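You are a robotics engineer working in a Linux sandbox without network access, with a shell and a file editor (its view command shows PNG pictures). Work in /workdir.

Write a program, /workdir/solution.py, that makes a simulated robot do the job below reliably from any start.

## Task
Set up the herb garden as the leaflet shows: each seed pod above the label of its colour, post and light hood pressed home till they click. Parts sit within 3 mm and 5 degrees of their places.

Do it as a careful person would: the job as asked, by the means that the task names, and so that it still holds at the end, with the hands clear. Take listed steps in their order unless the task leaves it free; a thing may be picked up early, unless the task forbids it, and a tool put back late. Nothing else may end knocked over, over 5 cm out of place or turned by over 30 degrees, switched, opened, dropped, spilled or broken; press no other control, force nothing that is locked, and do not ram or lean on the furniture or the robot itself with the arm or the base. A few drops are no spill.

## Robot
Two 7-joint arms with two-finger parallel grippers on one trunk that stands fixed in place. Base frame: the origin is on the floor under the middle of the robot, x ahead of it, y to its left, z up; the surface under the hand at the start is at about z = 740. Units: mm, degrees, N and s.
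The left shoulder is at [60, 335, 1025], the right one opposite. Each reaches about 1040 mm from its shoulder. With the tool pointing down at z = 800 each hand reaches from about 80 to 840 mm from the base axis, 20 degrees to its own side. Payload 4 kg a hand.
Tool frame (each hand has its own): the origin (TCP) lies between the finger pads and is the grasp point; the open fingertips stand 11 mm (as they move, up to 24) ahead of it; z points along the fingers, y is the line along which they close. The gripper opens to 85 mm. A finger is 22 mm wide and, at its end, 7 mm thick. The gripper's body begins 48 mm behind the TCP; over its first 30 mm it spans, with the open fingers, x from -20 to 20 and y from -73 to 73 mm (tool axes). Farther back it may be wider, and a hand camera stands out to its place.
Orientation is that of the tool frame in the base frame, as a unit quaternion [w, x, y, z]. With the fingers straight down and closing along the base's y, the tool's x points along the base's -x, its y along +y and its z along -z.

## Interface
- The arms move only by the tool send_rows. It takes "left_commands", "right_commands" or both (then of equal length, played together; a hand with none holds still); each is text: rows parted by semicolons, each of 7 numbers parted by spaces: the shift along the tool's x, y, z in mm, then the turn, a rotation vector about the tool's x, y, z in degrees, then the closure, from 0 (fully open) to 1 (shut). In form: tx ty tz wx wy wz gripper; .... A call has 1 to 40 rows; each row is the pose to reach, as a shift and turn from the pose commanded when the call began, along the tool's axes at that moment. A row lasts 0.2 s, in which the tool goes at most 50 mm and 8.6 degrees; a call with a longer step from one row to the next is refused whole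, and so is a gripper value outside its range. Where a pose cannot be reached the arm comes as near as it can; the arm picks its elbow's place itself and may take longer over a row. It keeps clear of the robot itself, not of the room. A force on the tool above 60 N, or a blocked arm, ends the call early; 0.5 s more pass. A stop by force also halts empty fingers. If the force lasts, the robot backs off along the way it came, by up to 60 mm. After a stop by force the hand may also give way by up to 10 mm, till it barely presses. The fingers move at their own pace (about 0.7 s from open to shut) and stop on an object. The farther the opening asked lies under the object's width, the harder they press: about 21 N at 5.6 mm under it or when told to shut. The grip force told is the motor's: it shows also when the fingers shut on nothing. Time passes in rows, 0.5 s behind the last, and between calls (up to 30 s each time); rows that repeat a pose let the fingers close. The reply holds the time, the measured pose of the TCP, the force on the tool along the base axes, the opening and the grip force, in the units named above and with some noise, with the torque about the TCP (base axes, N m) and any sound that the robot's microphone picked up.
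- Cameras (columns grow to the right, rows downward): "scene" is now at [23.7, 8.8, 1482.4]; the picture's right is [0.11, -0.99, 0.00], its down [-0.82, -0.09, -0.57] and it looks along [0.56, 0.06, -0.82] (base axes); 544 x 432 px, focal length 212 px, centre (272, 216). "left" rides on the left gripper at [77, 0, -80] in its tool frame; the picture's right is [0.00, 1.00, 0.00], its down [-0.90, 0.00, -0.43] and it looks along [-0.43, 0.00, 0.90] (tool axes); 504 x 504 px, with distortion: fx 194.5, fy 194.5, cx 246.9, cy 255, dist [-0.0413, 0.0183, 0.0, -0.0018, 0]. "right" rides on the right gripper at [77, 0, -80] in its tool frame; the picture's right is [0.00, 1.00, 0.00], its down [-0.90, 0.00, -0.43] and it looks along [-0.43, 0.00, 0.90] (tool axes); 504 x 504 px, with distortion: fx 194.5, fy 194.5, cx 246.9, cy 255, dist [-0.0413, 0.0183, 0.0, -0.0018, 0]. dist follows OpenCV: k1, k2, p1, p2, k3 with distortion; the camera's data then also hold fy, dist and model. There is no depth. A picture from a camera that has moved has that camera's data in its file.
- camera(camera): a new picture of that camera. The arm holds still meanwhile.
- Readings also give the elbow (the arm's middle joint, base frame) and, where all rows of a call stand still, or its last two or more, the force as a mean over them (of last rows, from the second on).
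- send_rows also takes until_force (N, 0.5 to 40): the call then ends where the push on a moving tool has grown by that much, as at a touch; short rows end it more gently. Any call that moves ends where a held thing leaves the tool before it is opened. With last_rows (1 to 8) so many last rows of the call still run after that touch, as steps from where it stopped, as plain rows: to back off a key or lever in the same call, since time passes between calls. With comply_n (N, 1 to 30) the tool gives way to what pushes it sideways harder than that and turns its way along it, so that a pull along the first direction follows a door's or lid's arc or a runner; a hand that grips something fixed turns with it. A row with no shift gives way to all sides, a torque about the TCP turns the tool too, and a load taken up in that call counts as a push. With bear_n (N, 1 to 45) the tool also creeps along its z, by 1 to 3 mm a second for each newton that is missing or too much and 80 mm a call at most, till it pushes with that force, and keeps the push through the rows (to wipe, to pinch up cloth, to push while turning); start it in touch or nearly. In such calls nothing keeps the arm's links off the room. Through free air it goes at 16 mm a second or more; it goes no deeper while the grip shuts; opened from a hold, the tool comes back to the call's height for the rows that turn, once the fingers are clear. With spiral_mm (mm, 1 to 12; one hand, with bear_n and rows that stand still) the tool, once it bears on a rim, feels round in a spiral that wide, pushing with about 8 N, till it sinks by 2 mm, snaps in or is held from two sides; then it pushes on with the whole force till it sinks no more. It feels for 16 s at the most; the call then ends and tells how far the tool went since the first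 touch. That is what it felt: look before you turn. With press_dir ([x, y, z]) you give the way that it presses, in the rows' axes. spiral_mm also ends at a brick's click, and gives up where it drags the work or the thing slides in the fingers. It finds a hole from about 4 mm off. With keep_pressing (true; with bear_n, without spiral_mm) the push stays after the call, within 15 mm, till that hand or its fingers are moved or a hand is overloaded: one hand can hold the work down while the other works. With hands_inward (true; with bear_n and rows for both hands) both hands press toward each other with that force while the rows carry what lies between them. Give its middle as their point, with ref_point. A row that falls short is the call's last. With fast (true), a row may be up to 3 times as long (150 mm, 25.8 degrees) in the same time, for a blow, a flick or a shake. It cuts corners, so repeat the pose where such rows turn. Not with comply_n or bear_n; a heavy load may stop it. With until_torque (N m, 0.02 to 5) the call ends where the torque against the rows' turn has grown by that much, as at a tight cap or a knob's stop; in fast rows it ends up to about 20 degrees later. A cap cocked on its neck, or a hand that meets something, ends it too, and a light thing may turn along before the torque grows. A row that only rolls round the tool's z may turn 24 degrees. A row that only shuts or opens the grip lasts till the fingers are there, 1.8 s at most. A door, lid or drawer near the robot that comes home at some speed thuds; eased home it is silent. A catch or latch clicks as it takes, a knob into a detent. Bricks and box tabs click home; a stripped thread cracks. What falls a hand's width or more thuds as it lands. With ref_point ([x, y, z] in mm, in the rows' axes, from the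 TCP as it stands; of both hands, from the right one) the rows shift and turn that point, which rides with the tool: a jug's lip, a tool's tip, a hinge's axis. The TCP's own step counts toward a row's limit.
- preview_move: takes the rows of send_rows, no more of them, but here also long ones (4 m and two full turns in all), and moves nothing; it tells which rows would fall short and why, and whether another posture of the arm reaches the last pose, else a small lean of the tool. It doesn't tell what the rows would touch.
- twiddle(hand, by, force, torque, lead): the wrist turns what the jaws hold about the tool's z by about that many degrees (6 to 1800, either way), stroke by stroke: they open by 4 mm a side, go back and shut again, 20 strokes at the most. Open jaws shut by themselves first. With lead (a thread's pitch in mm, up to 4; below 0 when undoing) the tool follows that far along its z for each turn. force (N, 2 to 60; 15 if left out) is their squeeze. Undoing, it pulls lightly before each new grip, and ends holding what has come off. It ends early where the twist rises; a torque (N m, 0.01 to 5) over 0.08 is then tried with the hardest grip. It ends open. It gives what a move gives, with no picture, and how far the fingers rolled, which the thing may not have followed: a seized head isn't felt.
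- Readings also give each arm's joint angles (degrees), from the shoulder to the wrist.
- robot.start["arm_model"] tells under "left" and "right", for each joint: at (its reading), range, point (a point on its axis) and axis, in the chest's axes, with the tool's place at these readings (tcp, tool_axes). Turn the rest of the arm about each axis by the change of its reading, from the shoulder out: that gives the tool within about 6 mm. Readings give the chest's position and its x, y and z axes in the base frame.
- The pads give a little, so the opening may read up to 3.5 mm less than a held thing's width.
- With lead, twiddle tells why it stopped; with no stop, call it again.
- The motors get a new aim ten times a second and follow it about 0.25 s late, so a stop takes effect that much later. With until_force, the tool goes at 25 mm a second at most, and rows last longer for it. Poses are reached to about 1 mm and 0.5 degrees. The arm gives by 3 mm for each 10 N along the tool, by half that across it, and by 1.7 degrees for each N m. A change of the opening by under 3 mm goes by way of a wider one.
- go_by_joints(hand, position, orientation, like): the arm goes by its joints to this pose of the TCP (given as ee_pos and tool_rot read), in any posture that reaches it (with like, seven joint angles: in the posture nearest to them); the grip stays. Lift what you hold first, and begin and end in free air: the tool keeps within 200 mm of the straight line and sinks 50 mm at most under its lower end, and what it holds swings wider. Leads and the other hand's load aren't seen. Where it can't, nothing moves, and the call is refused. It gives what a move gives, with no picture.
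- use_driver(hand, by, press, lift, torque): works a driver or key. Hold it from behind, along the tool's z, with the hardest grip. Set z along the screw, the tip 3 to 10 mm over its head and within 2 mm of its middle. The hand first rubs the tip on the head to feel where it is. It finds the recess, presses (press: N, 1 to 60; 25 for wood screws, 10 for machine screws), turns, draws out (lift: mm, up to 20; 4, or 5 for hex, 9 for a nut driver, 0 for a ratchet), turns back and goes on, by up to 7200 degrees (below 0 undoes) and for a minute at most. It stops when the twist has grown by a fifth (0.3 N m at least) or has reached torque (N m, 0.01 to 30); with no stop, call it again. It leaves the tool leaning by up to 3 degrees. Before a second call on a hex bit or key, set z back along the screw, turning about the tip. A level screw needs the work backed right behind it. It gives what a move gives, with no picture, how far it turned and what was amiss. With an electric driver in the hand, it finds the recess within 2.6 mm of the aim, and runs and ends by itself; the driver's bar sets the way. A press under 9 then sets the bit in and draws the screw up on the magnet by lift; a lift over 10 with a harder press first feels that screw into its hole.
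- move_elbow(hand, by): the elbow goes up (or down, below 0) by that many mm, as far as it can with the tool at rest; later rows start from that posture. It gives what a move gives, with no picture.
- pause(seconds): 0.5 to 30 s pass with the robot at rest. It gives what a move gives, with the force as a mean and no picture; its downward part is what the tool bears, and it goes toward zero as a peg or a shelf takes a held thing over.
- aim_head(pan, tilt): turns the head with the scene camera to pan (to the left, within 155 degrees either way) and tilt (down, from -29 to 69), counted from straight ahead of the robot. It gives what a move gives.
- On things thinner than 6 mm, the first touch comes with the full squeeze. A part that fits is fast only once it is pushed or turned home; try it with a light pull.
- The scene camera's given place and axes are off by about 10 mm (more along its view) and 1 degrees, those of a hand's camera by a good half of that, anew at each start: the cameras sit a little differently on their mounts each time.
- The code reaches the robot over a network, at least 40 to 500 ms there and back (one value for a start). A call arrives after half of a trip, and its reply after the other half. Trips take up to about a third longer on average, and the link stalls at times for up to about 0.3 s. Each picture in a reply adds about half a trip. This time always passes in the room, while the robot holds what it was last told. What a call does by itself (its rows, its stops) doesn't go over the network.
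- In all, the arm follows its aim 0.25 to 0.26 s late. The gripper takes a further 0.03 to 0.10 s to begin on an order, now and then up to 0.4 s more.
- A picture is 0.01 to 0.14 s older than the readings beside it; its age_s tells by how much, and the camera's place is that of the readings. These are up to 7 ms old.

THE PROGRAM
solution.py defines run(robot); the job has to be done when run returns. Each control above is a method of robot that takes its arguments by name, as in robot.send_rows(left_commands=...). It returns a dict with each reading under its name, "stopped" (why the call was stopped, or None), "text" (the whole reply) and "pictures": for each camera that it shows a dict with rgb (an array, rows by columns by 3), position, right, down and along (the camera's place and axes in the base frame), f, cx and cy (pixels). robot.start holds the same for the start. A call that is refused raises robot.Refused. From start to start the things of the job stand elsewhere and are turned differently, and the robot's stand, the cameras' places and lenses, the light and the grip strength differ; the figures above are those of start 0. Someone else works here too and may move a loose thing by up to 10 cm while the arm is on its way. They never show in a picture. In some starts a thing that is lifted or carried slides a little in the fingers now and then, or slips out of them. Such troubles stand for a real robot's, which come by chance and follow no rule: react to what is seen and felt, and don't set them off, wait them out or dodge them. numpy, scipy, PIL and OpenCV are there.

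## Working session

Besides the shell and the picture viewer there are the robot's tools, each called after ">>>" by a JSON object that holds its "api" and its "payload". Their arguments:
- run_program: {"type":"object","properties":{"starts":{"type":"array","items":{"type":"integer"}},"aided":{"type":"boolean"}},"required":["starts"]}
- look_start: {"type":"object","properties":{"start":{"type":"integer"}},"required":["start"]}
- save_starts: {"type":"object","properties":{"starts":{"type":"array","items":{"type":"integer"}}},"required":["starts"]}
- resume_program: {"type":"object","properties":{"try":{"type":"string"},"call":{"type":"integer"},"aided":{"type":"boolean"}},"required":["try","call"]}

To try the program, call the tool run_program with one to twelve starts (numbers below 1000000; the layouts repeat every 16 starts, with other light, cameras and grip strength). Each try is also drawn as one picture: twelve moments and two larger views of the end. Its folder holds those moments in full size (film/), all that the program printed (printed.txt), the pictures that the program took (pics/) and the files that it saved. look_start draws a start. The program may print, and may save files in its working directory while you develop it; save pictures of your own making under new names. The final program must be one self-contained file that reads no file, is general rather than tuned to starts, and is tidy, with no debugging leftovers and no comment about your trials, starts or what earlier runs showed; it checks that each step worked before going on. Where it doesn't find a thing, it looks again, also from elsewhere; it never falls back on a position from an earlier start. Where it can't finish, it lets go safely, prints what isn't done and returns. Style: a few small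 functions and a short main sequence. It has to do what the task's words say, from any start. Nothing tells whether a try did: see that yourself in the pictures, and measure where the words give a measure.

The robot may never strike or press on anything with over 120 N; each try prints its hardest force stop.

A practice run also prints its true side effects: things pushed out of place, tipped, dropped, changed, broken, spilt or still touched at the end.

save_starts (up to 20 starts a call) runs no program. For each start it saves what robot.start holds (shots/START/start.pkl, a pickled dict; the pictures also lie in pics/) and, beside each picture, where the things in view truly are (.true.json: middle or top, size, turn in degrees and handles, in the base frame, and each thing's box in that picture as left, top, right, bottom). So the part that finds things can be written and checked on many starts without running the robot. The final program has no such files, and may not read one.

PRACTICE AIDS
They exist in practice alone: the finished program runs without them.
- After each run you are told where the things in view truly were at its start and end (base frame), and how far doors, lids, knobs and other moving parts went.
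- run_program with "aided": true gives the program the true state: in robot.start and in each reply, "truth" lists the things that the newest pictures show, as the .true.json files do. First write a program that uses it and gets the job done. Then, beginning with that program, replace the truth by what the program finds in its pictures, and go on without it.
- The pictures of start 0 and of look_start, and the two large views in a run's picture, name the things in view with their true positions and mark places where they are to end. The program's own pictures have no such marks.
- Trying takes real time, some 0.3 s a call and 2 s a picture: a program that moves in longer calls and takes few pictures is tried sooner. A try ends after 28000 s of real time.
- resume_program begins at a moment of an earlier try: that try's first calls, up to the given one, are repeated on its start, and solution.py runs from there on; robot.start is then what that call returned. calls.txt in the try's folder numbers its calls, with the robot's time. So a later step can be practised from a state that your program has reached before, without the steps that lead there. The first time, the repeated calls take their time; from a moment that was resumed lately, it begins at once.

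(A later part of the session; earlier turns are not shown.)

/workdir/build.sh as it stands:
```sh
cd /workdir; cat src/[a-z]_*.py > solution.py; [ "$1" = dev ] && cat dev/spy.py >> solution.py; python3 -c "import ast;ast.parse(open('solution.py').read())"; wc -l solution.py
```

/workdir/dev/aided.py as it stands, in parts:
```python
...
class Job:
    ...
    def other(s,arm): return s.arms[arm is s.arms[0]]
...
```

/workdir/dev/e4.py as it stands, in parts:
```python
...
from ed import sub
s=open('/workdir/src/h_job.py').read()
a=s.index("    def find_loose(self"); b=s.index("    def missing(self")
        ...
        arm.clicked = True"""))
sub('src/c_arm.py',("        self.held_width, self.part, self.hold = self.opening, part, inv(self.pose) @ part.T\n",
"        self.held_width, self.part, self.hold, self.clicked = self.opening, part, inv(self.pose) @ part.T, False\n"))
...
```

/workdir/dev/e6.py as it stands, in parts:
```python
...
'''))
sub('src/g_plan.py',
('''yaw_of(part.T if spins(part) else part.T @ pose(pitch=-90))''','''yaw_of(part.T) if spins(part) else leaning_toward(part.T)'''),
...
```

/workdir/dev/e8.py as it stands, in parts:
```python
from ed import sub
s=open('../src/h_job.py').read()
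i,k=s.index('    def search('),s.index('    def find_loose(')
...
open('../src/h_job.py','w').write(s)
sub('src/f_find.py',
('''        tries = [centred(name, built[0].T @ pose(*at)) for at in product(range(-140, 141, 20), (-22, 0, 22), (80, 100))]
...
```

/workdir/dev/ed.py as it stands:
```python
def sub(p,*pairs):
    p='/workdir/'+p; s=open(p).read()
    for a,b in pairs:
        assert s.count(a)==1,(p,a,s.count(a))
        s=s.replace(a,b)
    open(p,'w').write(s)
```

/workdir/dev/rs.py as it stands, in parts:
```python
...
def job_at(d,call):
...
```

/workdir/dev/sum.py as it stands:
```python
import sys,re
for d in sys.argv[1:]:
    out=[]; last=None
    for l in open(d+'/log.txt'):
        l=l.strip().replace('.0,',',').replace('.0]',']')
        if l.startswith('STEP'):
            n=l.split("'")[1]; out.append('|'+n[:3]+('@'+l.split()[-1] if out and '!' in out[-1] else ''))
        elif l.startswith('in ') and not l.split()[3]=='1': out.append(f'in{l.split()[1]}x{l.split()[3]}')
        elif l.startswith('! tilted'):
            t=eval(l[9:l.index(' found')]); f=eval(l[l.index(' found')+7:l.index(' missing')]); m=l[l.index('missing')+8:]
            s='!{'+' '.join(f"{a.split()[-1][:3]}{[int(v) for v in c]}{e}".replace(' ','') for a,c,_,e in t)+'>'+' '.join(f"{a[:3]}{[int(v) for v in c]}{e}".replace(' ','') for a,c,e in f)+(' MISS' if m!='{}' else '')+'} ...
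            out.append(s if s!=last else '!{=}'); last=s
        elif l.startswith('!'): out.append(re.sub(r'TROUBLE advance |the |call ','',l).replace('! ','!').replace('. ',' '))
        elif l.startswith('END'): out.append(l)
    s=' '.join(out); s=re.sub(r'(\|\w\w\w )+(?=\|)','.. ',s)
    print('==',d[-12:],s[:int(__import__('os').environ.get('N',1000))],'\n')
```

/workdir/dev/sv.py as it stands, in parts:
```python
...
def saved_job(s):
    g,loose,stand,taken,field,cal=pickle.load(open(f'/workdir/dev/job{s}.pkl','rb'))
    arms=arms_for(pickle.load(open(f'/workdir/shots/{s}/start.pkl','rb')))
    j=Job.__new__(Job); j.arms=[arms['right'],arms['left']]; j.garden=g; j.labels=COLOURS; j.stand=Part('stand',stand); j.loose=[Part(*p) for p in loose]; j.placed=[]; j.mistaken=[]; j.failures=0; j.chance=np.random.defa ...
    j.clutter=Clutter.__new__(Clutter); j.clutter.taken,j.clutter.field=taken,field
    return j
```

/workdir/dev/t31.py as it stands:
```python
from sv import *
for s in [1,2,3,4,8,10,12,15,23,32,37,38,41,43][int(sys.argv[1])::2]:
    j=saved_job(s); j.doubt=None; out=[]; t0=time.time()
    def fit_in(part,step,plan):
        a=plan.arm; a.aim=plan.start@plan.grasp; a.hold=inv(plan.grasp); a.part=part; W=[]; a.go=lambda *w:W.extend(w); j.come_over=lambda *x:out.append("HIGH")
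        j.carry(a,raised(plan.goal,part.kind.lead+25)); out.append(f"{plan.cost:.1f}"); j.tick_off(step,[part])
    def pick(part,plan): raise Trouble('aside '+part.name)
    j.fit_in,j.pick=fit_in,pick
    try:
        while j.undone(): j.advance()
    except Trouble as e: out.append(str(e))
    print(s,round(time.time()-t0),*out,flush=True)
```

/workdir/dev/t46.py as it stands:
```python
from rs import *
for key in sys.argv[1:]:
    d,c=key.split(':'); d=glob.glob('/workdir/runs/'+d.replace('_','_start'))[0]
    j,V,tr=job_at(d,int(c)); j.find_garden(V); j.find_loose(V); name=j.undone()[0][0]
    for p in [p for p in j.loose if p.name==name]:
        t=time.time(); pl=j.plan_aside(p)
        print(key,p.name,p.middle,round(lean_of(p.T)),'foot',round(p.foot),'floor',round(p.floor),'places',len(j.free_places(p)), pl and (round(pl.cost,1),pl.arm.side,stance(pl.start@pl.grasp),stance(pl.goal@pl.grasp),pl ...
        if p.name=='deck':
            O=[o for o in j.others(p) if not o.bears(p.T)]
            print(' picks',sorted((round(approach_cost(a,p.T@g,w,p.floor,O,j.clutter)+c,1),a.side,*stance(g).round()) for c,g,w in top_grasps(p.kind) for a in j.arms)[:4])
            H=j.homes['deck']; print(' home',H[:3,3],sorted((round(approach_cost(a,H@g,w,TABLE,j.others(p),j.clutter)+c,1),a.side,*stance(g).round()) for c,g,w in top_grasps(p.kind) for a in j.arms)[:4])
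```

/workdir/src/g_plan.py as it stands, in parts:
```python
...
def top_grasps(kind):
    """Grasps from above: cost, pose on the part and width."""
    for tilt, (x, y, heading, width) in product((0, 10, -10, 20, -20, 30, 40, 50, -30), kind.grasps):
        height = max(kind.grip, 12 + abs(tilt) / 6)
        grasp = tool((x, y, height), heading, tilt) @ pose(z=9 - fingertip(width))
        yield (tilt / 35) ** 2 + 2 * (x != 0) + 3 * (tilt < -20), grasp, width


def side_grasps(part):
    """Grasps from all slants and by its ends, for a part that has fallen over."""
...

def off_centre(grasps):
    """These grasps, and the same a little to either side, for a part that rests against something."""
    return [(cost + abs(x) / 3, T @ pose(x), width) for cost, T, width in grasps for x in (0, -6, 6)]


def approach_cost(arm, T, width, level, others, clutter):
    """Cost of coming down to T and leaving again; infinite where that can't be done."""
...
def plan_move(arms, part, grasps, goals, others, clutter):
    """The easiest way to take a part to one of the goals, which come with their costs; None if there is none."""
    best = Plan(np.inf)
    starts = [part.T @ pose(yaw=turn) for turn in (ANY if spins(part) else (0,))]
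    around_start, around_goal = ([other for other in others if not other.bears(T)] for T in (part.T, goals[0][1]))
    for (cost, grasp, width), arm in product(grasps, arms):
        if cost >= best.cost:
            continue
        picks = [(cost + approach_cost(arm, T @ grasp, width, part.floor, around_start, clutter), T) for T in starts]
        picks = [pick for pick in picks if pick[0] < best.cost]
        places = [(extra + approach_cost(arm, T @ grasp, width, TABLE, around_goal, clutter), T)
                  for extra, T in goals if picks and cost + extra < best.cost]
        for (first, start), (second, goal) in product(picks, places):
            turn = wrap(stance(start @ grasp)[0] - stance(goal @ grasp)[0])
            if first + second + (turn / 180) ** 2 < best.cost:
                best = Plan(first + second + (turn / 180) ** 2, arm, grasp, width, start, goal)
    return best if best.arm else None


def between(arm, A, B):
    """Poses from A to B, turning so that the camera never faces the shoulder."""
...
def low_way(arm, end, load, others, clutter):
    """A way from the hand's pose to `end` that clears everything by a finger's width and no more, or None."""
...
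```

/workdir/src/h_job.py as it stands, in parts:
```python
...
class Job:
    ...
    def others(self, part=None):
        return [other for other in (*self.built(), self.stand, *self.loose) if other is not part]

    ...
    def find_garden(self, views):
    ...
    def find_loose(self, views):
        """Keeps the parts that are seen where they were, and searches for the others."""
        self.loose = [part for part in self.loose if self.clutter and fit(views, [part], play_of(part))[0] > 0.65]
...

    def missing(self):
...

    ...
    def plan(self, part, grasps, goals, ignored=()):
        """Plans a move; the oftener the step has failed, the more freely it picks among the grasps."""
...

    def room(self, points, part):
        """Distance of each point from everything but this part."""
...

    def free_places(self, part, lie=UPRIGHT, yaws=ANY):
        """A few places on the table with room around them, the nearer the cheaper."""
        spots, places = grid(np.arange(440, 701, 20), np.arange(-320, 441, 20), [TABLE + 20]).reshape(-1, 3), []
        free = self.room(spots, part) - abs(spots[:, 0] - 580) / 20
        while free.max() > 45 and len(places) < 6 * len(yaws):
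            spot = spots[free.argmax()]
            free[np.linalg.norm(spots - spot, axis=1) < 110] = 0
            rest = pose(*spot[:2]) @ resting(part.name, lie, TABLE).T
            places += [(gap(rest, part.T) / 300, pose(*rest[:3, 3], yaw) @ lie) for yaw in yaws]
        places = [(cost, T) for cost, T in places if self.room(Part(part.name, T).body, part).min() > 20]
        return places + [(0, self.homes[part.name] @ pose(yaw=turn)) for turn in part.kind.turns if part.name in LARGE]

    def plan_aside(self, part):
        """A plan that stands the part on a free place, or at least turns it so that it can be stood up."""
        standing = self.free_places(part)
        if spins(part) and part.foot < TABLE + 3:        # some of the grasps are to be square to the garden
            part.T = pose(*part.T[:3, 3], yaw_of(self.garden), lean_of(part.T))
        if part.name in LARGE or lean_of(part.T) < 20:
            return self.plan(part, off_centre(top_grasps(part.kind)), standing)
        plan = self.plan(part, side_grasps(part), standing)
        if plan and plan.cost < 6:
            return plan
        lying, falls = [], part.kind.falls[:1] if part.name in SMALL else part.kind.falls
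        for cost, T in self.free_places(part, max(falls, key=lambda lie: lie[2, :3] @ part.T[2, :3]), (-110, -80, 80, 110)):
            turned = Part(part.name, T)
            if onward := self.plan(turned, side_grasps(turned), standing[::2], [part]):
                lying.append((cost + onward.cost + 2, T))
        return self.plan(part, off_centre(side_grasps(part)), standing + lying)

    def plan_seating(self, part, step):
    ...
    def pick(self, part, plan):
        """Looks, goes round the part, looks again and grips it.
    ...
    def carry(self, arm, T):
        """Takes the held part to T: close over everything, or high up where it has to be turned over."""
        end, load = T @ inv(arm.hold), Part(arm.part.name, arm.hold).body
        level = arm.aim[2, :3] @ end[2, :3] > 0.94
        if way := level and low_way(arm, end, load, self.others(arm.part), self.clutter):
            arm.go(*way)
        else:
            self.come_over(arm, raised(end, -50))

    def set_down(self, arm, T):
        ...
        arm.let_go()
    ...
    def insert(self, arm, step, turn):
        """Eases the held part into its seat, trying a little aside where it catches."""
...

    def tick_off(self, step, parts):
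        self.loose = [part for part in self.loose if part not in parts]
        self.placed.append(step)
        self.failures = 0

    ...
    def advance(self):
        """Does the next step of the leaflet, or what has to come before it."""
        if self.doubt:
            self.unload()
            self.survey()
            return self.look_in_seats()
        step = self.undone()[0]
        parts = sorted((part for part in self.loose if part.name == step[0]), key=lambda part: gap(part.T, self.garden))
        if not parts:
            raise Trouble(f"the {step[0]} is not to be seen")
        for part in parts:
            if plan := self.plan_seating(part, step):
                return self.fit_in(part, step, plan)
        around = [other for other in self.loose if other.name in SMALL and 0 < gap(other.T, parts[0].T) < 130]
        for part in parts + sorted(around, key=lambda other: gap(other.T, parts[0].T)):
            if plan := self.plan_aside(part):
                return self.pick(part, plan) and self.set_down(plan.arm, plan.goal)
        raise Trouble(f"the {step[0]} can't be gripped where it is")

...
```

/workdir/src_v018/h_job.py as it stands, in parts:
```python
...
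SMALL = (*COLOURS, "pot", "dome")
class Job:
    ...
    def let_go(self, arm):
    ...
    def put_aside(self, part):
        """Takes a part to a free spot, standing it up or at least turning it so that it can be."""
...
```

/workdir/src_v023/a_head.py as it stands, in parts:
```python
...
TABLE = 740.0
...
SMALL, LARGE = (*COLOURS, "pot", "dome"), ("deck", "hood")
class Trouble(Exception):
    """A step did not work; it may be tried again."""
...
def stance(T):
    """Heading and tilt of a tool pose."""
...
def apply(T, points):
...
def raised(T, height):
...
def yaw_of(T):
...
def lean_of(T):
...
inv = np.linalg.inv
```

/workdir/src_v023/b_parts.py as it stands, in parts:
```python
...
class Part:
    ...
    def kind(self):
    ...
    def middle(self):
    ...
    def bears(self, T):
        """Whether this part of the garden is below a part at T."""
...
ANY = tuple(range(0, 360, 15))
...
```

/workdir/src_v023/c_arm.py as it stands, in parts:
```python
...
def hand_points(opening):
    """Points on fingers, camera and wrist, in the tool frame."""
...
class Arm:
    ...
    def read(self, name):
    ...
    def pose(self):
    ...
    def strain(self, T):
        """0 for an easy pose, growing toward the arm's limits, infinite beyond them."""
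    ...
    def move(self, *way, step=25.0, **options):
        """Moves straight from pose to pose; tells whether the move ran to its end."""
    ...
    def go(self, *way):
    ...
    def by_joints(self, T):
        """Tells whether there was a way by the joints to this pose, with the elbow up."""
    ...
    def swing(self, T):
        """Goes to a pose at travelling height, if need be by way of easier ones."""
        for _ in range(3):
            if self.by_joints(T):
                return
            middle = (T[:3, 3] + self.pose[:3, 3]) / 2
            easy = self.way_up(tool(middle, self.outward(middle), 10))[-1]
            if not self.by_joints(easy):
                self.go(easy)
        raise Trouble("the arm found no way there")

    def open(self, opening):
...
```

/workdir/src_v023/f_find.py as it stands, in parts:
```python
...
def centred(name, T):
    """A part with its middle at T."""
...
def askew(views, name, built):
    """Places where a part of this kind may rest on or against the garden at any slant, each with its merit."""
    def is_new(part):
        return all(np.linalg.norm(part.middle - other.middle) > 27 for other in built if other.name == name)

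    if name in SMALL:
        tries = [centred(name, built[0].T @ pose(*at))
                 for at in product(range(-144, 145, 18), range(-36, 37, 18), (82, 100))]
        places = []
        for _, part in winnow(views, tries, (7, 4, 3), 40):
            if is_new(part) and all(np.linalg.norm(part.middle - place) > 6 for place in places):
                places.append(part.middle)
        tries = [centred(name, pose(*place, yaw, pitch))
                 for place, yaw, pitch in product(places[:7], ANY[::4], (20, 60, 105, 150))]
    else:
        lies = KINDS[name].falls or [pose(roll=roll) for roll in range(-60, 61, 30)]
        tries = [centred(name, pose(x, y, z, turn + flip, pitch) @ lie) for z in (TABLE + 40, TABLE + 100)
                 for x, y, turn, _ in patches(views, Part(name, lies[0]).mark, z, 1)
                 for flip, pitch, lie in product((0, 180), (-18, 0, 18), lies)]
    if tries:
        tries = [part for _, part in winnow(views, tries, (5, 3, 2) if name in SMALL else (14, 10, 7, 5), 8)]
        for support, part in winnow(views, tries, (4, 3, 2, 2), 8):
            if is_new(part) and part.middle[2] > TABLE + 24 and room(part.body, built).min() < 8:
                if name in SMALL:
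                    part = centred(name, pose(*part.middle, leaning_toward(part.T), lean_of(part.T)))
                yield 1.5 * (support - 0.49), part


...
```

View /workdir/dev/a.png

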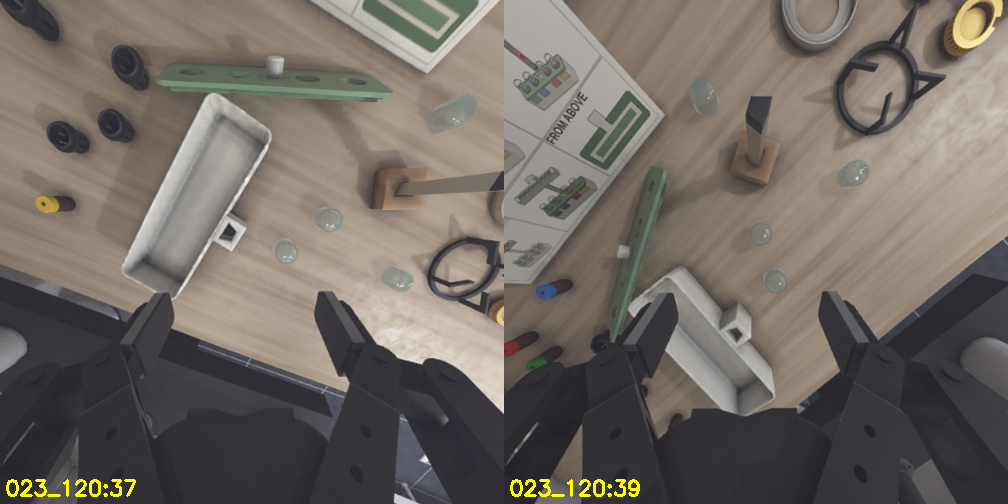

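```bash
cd /workdir; cat > /tmp/e1.py <<'EOF'
import sys; sys.path.insert(0,'/workdir/dev')
from ed import sub
sub('src/g_plan.py',
('30, 40, 50, -30), kind.grasps)','30, 40, 50, 60), kind.grasps)'),
(' + 3 * (tilt < -20), grasp, width',', grasp, width'))
sub('src/f_find.py',
('''        tries = [centred(name, pose(x, y, z, turn + flip, pitch) @ lie) for z in (TABLE + 40, TABLE + 100)
''','''        tries = [centred(name, pose(x, y, z, turn + flip, pitch) @ lie) for z in TABLE + np.array([40, 100, 160])
'''),
('''            if is_new(part) and part.middle[2] > TABLE + 24 and room(part.body, built).min() < 8:
''','''            propped = part.middle[2] > TABLE + 24 and part.foot > TABLE - 8 and room(part.body, built).min() < 8
            if propped and is_new(part):
'''))
sub('src/c_arm.py',
('''            if not self.by_joints(easy):
                self.go(easy)
        raise Trouble("the arm found no way there")
''','''            if not self.by_joints(easy):
                self.go(easy)
        self.go(*between(self, self.aim, T), T)
'''))
EOF
python3 /tmp/e1.py; grep -n "REFUSED" runs/023_start119/spy.txt | cut -c1-250 | head -8; n=$(grep -n "REFUSED" runs/023_start119/spy.txt | head -1 | cut -d: -f1); sed -n "$((n-3)),$((n+9))p" runs/023_start119/spy.txt | cut -c1-200; grep -B3 -A1 "no way" runs/023_start119/log.txt | cut -c1-200 | head -12; cd dev; python3 t46.py 023_120:53 023_120:79 2>&1 | sed 's/np.float64//g' | grep ^023
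```

```text
266:418 go_by_joints REFUSED it found no way there; nothing moved
268:420 go_by_joints REFUSED it found no way there; nothing moved
270:422 go_by_joints REFUSED it found no way there; nothing moved
300:464 go_by_joints REFUSED it found no way there; nothing moved
302:466 go_by_joints REFUSED it found no way there; nothing moved
304:468 go_by_joints REFUSED it found no way there; nothing moved
334:510 go_by_joints REFUSED it found no way there; nothing moved
336:512 go_by_joints REFUSED it found no way there; nothing moved
414 send pick 859.8 right [681.4, -100.3, 792.1] w 35.3 F [-0.1, 0.1, 0.4] [22, 55, 1, 67, 4, 49, -24]  
416 send grip 860.9 right [681.5, -100.2, 792.2] w 27.7 F [0.1, 0.9, 0.0] [22, 55, 1, 67, 4, 49, -24]  
417 send rise 863.7 right [668.0, -106.1, 1010.4] w 27.7 F [0.8, 0.0, -1.0] [22, 42, 1, 51, 3, 77, -22]  
418 go_by_joints REFUSED it found no way there; nothing moved
419 go_b by_joints 865.7 right [671.4, -17.3, 1010.4] w 27.7 F [-0.2, 0.3, -0.9] [27, 50, 0, 37, 0, 83, 0]  
420 go_by_joints REFUSED it found no way there; nothing moved
421 go_b by_joints 867.1 right [673.6, 26.7, 1009.3] w 27.7 F [0.3, -0.3, -1.6] [30, 55, 0, 26, 0, 89, 0]  
422 go_by_joints REFUSED it found no way there; nothing moved
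423 go_b by_joints 868.0 right [661.6, 40.3, 1010.2] w 27.7 F [-0.1, -0.1, -0.4] [31, 54, -1, 27, 0, 88, 0]  
424 send unload 869.2 right [661.2, 41.0, 1054.0] w 27.7 F [0.5, -0.1, -0.4] [32, 60, 0, 8, 0, 103, 0]  
425 go_b by_joints 872.3 right [667.8, -105.1, 1010.1] w 27.2 F [-1.9, -0.3, -0.3] [23, 42, 1, 51, 3, 77, -23]  
426 send come_over 874.7 right [680.8, -99.5, 837.2] w 27.2 F [0.1, -0.3, -0.9] [23, 52, 2, 65, 3, 54, -24]  
427 send set_down 877.5 right [681.9, -99.7, 800.0] w 27.2 F [0.7, -0.1, -1.5] [23, 55, 2, 66, 3, 50, -24]  
  plan 1.44 right [ 732. -100.] [-1. 10.] [-91. -50.] w 23.0
    413 shift post [0.63] d [-0.5 -0.3  0. ] 0.1 err [-0.4  0.4 -0.1  0.  -0.4]
    415 shift post [0.71] d [ 0.3 -0.3  0. ] -0.1 err [-0.2  0.3 -0.1 -0.1 -0.4]
! TROUBLE advance the arm found no way there call 423
    450 find_garden deck [0.58] d [0.6 0.3 0. ] 0.1 err [ 1.4  0.2  0.  -0.1  0. ]
--
  plan 2.41 right [ 732. -101.] [-1. 20.] [-91. -40.] w 23.0
    459 shift post [0.65] d [-0.  -0.6  0. ] 0.0 err [ 0.1 -0.1 -0.1  0.2 -0.4]
    461 shift post [0.69] d [-0.3  0.1  0. ] 0.1 err [-0.3 -0.1 -0.1  0.3 -0.4]
! TROUBLE advance the arm found no way there call 469
    496 find_garden deck [0.58] d [0.3 0.4 0. ] -0.1 err [ 1.2  0.1  0.  -0.1  0. ]
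--
023_120:79 deck [722.6  -2.7 777.8] 49 foot 740 floor 740 places 2 None 0
```

```bash
cd /workdir/dev; cat > t47.py <<'EOF'
from rs import *
d='/workdir/runs/023_start120'
j,V,tr=job_at(d,79); j.find_garden(V); j.find_loose(V)
p=[p for p in j.loose if p.name=='deck'][0]; print(p.middle,lean_of(p.T))
O=j.others(p); R=[]
for c,g,w in top_grasps(p.kind):
  for a in j.arms:
    T=p.T@g
    if abs(T[2,1])<.5 and T[2,2]<0:
        P=apply(T,hand_points(w+12)); 
        R.append((round(j.clutter.room(P).min()+6),round(room(P,O).min()),round(a.strain(T),1),a.side,stance(g).round().tolist(),stance(T).round().tolist(),round(approach_cost(a,T,w,TABLE,O,j.clutter),1),[round(approach_cost(a,H@g,w,TABLE,O,j.clutter),1) for _,H in j.free_places(p)]))
for r in sorted([r for r in R if r[2]<99],reverse=True)[:8]: print(r)
EOF
python3 t47.py | sed 's/np.float64//g'
```

```text
[722.6  -2.7 777.8] 49.13737036635625
(31, 33, (0.0), 'left', [-120.0, 60.0], [1.0, 16.0], (2.3), [inf, inf])
(26, 29, (0.3), 'right', [-105.0, 60.0], [12.0, 12.0], (1.2), [inf, inf])
(26, 29, (0.0), 'left', [-105.0, 60.0], [12.0, 12.0], (1.0), [inf, inf])
(21, 28, (0.5), 'left', [-90.0, 60.0], [22.0, 11.0], (0.8), [inf, inf])
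(21, 28, (0.0), 'right', [-90.0, 60.0], [22.0, 11.0], (0.7), [inf, inf])
(16, 30, (0.1), 'right', [-75.0, 60.0], [32.0, 12.0], (1.6), [inf, inf])
(14, 43, (0.0), 'left', [-120.0, 50.0], [1.0, 5.0], (3.4), [inf, inf])
(10, 36, (0.3), 'left', [-105.0, 50.0], [12.0, 2.0], (2.8), [inf, inf])
```

```bash
cd /workdir; cat > /tmp/e1.py <<'EOF'
import sys; sys.path.insert(0,'/workdir/dev')
from ed import sub
sub('src/h_job.py',
('''        places = [(cost, T) for cost, T in places if self.room(Part(part.name, T).body, part).min() > 20]
        return places + [(0, self.homes[part.name] @ pose(yaw=turn)) for turn in part.kind.turns if part.name in LARGE]
''','''        margin, home = 20, self.homes[part.name]
        if part.name in LARGE:   # there is little room for it but where it came from
            margin = min(15, self.room(Part(part.name, home).body, part).min() - 1)
            places += [(np.hypot(x, y) / 80, home @ pose(x, y, 0, yaw))
                       for x, y, yaw in product((0, -40, 40), (0, -30, 30, -60, 60), yaws)]
        return [(cost, T) for cost, T in places if self.room(Part(part.name, T).body, part).min() > max(margin, 2)]
'''))
EOF
python3 /tmp/e1.py; cd dev; python3 t46.py 023_120:79 023_117:53 2>&1 | sed 's/np.float64//g' | grep ^023
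```

```text
023_120:79 deck [722.6  -2.7 777.8] 49 foot 740 floor 740 places 10 ((7.6), 'left', array([11.9,  1.9]), array([-105.,   50.]), array([ 480., -260.,  740.]), 0) 1
023_117:53 deck [606.2  -1.9 815.8] 10 foot 808 floor 814 places 4 ((0.9), 'right', array([ 1., 20.]), array([ 0.1, 30. ]), array([723.7,   1.1, 740. ]), 0) 2
```

```bash
cd /workdir; cat > /tmp/e1.py <<'EOF'
import sys; sys.path.insert(0,'/workdir/dev')
from ed import sub
s=open('/workdir/src/h_job.py').read()
a=s.index("        margin, home = 20"); b=s.index("    def plan_aside")
s=s[:a]+'''        if part.name in LARGE:   # there is little room for it but where it came from
            places += [(np.hypot(x, y) / 80, self.homes[part.name] @ pose(x, y, 0, yaw))
                       for x, y, yaw in product((0, -40, 40), (0, -20, 20, -50, 50), yaws)]
        margins = [self.room(Part(part.name, T).body, part).min() for _, T in places]
        return [(cost + max(20 - free, 0) / 5, T) for (cost, T), free in zip(places, margins) if free > 6]

'''+s[b:]
open('/workdir/src/h_job.py','w').write(s)
EOF
python3 /tmp/e1.py; cd dev; cat > t48.py <<'EOF'
from sv import *
for s in [1,2,3,4,8,10,12,15,23,32,37,38,41,43]:
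    j=saved_job(s); print(s,[(p.name,round(j.room(p.body,p).min()),len(j.free_places(p))) for p in j.loose if p.name in LARGE],end='; ')
EOF
python3 t48.py;  python3 t46.py 023_120:79 023_117:53 2>&1 | sed 's/np.float64//g' | grep ^023
```

```text
1 [('deck', 25, 24), ('hood', 34, 152)]; 2 [('deck', 15, 32), ('hood', 20, 250)]; 3 [('deck', 20, 62), ('hood', 64, 230)]; 4 [('deck', 24, 24), ('hood', 52, 293)]; 8 [('deck', 19, 22), ('hood', 23, 131)]; 10 [('deck', 32, 28), ('hood', 37, 331)]; 12 [('deck', 22, 18), ('hood', 55, 258)]; 15 [('deck', 21, 18), ('hood', 31, 342)]; 23 [('deck', 26, 16), ('hood', 19, 136)]; 32 [('deck', 29, 24), ('hood', 65, 228)]; 37 [('deck', 19, 16), ('hood', 44, 275)]; 38 [('deck', 20, 24), ('hood', 42, 155)]; 41 [('deck', 18, 14), ('hood', 43, 249)]; 43 [('deck', 23, 22), ('hood', 27, 240)]; 023_120:79 deck [722.6  -2.7 777.8] 49 foot 740 floor 740 places 22 ((9.4), 'left', array([11.9,  1.9]), array([-105.,   50.]), array([ 480., -260.,  740.]), 0) 1
023_117:53 deck [606.2  -1.9 815.8] 10 foot 808 floor 814 places 12 ((1.4), 'right', array([ 1., 20.]), array([ 0.1, 30. ]), array([723.7,   1.1, 740. ]), 0) 2
```

```bash
cd /workdir; cat > /tmp/e1.py <<'EOF'
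import sys; sys.path.insert(0,'/workdir/dev')
from ed import sub
sub('src/h_job.py',
('''        return self.plan(part, off_centre(side_grasps(part)), standing + lying)
''','''        grasps, as_it_is = off_centre(side_grasps(part)), self.free_places(part, nearest_lie(part, part.kind.falls))
        return self.plan(part, grasps, standing + lying) or self.plan(part, grasps, as_it_is)
'''),
('''        lying, falls = [], part.kind.falls[:1] if part.name in SMALL else part.kind.falls
        for cost, T in self.free_places(part, max(falls, key=lambda lie: lie[2, :3] @ part.T[2, :3]), (-110, -80, 80, 110)):
''','''        lying, lie = [], nearest_lie(part, part.kind.falls[:1] if part.name in SMALL else part.kind.falls)
        for cost, T in self.free_places(part, lie, (-110, -80, 80, 110)):
'''),
('''        if way := level and low_way(arm, end, load, self.others(arm.part), self.clutter):
''','''        unseen = [Part("tank", raised(self.garden, 48))] if self.missing() else []     # may lie on the garden
        if way := level and low_way(arm, end, load, self.others(arm.part) + unseen, self.clutter):
'''),
('''    def tick_off(self''','''    def put_aside(self, part, plan):
        """Takes a part to a free place, unless it is caught in something."""
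        if self.pick(part, plan):
            arm, start = plan.arm, plan.arm.aim
            if not arm.move(raised(start, 30), step=5, until_force=3.5):
                arm.move(start)
                arm.let_go()
                raise Trouble(f"the {part.name} is caught")
            self.set_down(arm, plan.goal)

    def tick_off(self'''),
('''                return self.pick(part, plan) and self.set_down(plan.arm, plan.goal)
''','''                return self.put_aside(part, plan)
'''),
)
sub('src/g_plan.py',
('''    around_start, around_goal = ([other for other in others if not other.bears(T)] for T in (part.T, goals[0][1]))
''','''    around_start = [other for other in others if not other.bears(part.T)]
    around_goal = [other for other in others if not any(other.bears(T) for _, T in goals[:1])]
'''),
('''def off_centre(''','''def nearest_lie(part, lies):
    return max(lies, key=lambda lie: lie[2, :3] @ part.T[2, :3])


def off_centre('''))
EOF
python3 /tmp/e1.py; cd dev; python3 t46.py 023_121:564 2>&1 | sed 's/np.float64//g' | tail -4; N=3000 python3 sum.py ../runs/023_start122 ../runs/023_start119
```

```text
023_121:564 dome [625.1 -84.5 758.5] 180 foot 740 floor 740 places 144 None 24
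== 023_start122 |dec !DROP at [468  26 882.] 33 !{>dec[474,25,809]0} |pot@56 .. |blu !DROP at [510  65 917.] 145 !{>blu[1118,-21,753]89} |red@169 .. |dom !DROP at [518  -5 886.] 211 !{dom[520,-12,832]11> MISS} |dom@254 !garden is not where it was 265 !{>dom[507,25,834]1} |dom@296 !fingers did not get round dome 301 !{> MISS} |dom@345 |dom !garden is not where it was 372 !{dom[554,8,758]180>dom[555,7,758]179} |dom@403 |dom !DROP at [ 496 -118  796.] 430 !{=} |dom@455 |dom !aside dome 179 90 472 |dom@489 !aside dome 90 0 489 |dom@505 !DROP at [479  -4 896.] 515 !{dom[563,-54,758]180>dom[564,-55,758]179} |dom@540 !aside dome 179 90 540 |dom@555 !aside dome 90 0 555 |dom@570 |pos !DROP at [ 636 -130  926.] 595 !{>} |pos@621 |hoo !DROP at [532 153 987.] 646 !{hoo[264,203,752]180> MISS} |hoo@672 !hood is not to be seen 672 !{=} |hoo@697 !hood is not to be seen 697 !{=} |hoo@722 !hood is not to be seen 722 !{=} |hoo@747 !hood is not to be seen 747 !{=} |hoo@772 !hood is not to be seen 772 !{=} END 798 1741.0 cpu 297 

== 023_start119 |dec !DROP at [669 -43 869.] 36 !{>} |dec@61 .. |dom !DROP at [ 540 -112  906.] 253 !{dom[539,-353,761]90>dom[540,-351,761]89} |dom@278 |dom !aside dome 89 0 295 |dom@310 !dome is not in its place 328 !{>dom[549,-162,835]1} |pos@352 !DROP at [ 627 -102  995.] 360 !{pos[659,-100,790]60>} |pos@385 !aside post 0 None 385 !post can't be gripped where it is 385 !{pos[659,-100,790]60>pos[659,-99,790]59} |pos@410 !aside post 59 0 410 !arm found no way there 423 !{=} |pos@456 !aside post 59 0 456 !arm found no way there 469 !{=} |pos@502 !aside post 59 0 502 !arm found no way there 515 !{pos[659,-99,790]60>pos[659,-99,790]59} |pos@548 !aside post 59 0 548 |pos@561 |hoo !DROP at [ 616  -50 1001.] 587 !{hoo[567,-50,906]52> MISS} |hoo@613 !hood is not to be seen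 613 !{=} |hoo@638 !hood is not to be seen 638 !{=} |hoo@663 !hood is not to be seen 663 !{=} |hoo@688 !hood is not to be seen 688 !{=} |hoo@713 !hood is not to be seen 713 !{=} END 739 1483.5 cpu 222 
```

```bash
cd /workdir/dev; cat > t47.py <<'EOF'
from rs import *
d='/workdir/runs/023_start121'
j,V,tr=job_at(d,564); j.find_garden(V); j.find_loose(V)
p=[p for p in j.loose if p.name=='dome' and lean_of(p.T)>90][0]; print(p.middle,lean_of(p.T),apply(inv(j.garden),p.middle),yaw_of(j.garden),[s[0] for s in j.placed][-4:])
p.T = pose(*p.T[:3, 3], yaw_of(j.garden), lean_of(p.T))
O=j.others(p); R=[]
for c,g,w in off_centre(side_grasps(p)):
  for a in j.arms:
   for y in ANY:
    T=p.T@pose(yaw=y)@g
    if abs(T[2,1])<.5 and T[2,2]<0 and a.strain(T)<9:
        P=apply(T,hand_points(w+12)); 
        R.append((round(room(P,O).min(),1),round(j.clutter.room(P).min()+6),round(a.strain(T),1),a.side,round(stance(T)[0]-yaw_of(j.garden)),round(stance(T)[1]),round(approach_cost(a,T,w,p.floor,O,j.clutter),1)))
for r in sorted([r for r in R],reverse=True)[:6]: print(r)
EOF
python3 t47.py | sed 's/np.float64//g'
```

```text
[625.1 -84.5 758.5] 179.9999691103798 [82.7 77.2 18.5] -90.1540103068642 ['yellow', 'dome', 'dome', 'dome']
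((6.6), 3, (1.4), 'right', 255, 20, inf)
((6.6), 3, (1.4), 'right', 255, 20, inf)
((6.6), 3, (1.3), 'right', 255, 20, inf)
((6.6), 3, (1.3), 'right', 255, 20, inf)
((6.6), 3, (0.3), 'right', 75, -20, inf)
((6.6), 3, (0.3), 'right', 75, -20, inf)
```

```bash
cd /workdir; sh build.sh dev; cat dev/drop.py >> solution.py; echo "PLAN=lambda n:(1,{'deck':.7,'post':.6,'hood':.6}.get(n,.15))" >> solution.py; cd dev; (timeout 500 python3 t31.py 0 & timeout 500 python3 t31.py 1; wait) 2>&1 | cut -c1-150
```

```text
1368 solution.py
1 4 1.0 0.0 0.0 0.1 0.9 3.7 0.0 0.1 0.0 0.2 0.5 0.1 0.0 0.8 1.0
2 4 0.8 0.1 0.0 0.0 0.4 0.1 0.2 0.1 0.2 0.3 0.0 0.0 0.2 0.6 1.3
3 5 0.5 0.1 0.1 0.0 1.4 1.0 1.5 0.1 0.0 0.0 0.2 0.2 3.5 1.5 2.3
4 5 0.6 0.1 0.0 0.0 1.5 0.5 0.2 0.1 0.4 0.4 0.1 0.1 0.5 0.3 1.5
8 3 1.2 0.1 0.0 0.0 0.0 0.1 2.0 0.5 0.0 0.3 0.0 0.1 0.7 0.8 1.1
10 4 0.5 0.4 0.1 0.1 0.7 0.1 0.1 0.1 0.8 0.5 0.1 0.1 0.3 0.5 2.1
12 5 0.6 1.7 0.2 0.4 0.4 0.1 0.2 0.5 0.5 0.2 0.0 0.2 0.2 2.3 2.2
15 5 0.9 0.2 0.3 0.4 0.8 0.7 0.4 0.3 0.2 0.1 0.1 0.1 0.1 0.8 0.8
23 5 0.6 0.0 0.0 0.5 0.7 0.1 0.1 0.6 0.5 0.0 0.8 0.1 0.1 2.4 1.4
32 5 0.4 0.0 0.1 0.0 0.6 0.2 1.0 0.0 0.4 0.2 0.1 0.2 0.7 0.4 1.7
37 4 0.8 0.1 0.1 0.3 0.3 0.1 0.1 3.5 1.6 0.0 0.1 0.1 0.6 0.3 2.4
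38 5 0.4 0.0 0.0 0.1 0.7 0.1 0.1 0.1 0.3 0.3 0.1 0.1 0.7 0.4 2.2
41 4 0.5 0.0 0.1 0.1 0.6 0.1 1.4 0.2 0.2 0.0 0.3 0.1 0.1 0.4 1.1
43 4 0.7 0.0 0.0 0.7 0.2 1.1 0.5 0.4 0.3 0.0 0.2 0.6 0.2 2.4 2.5
```

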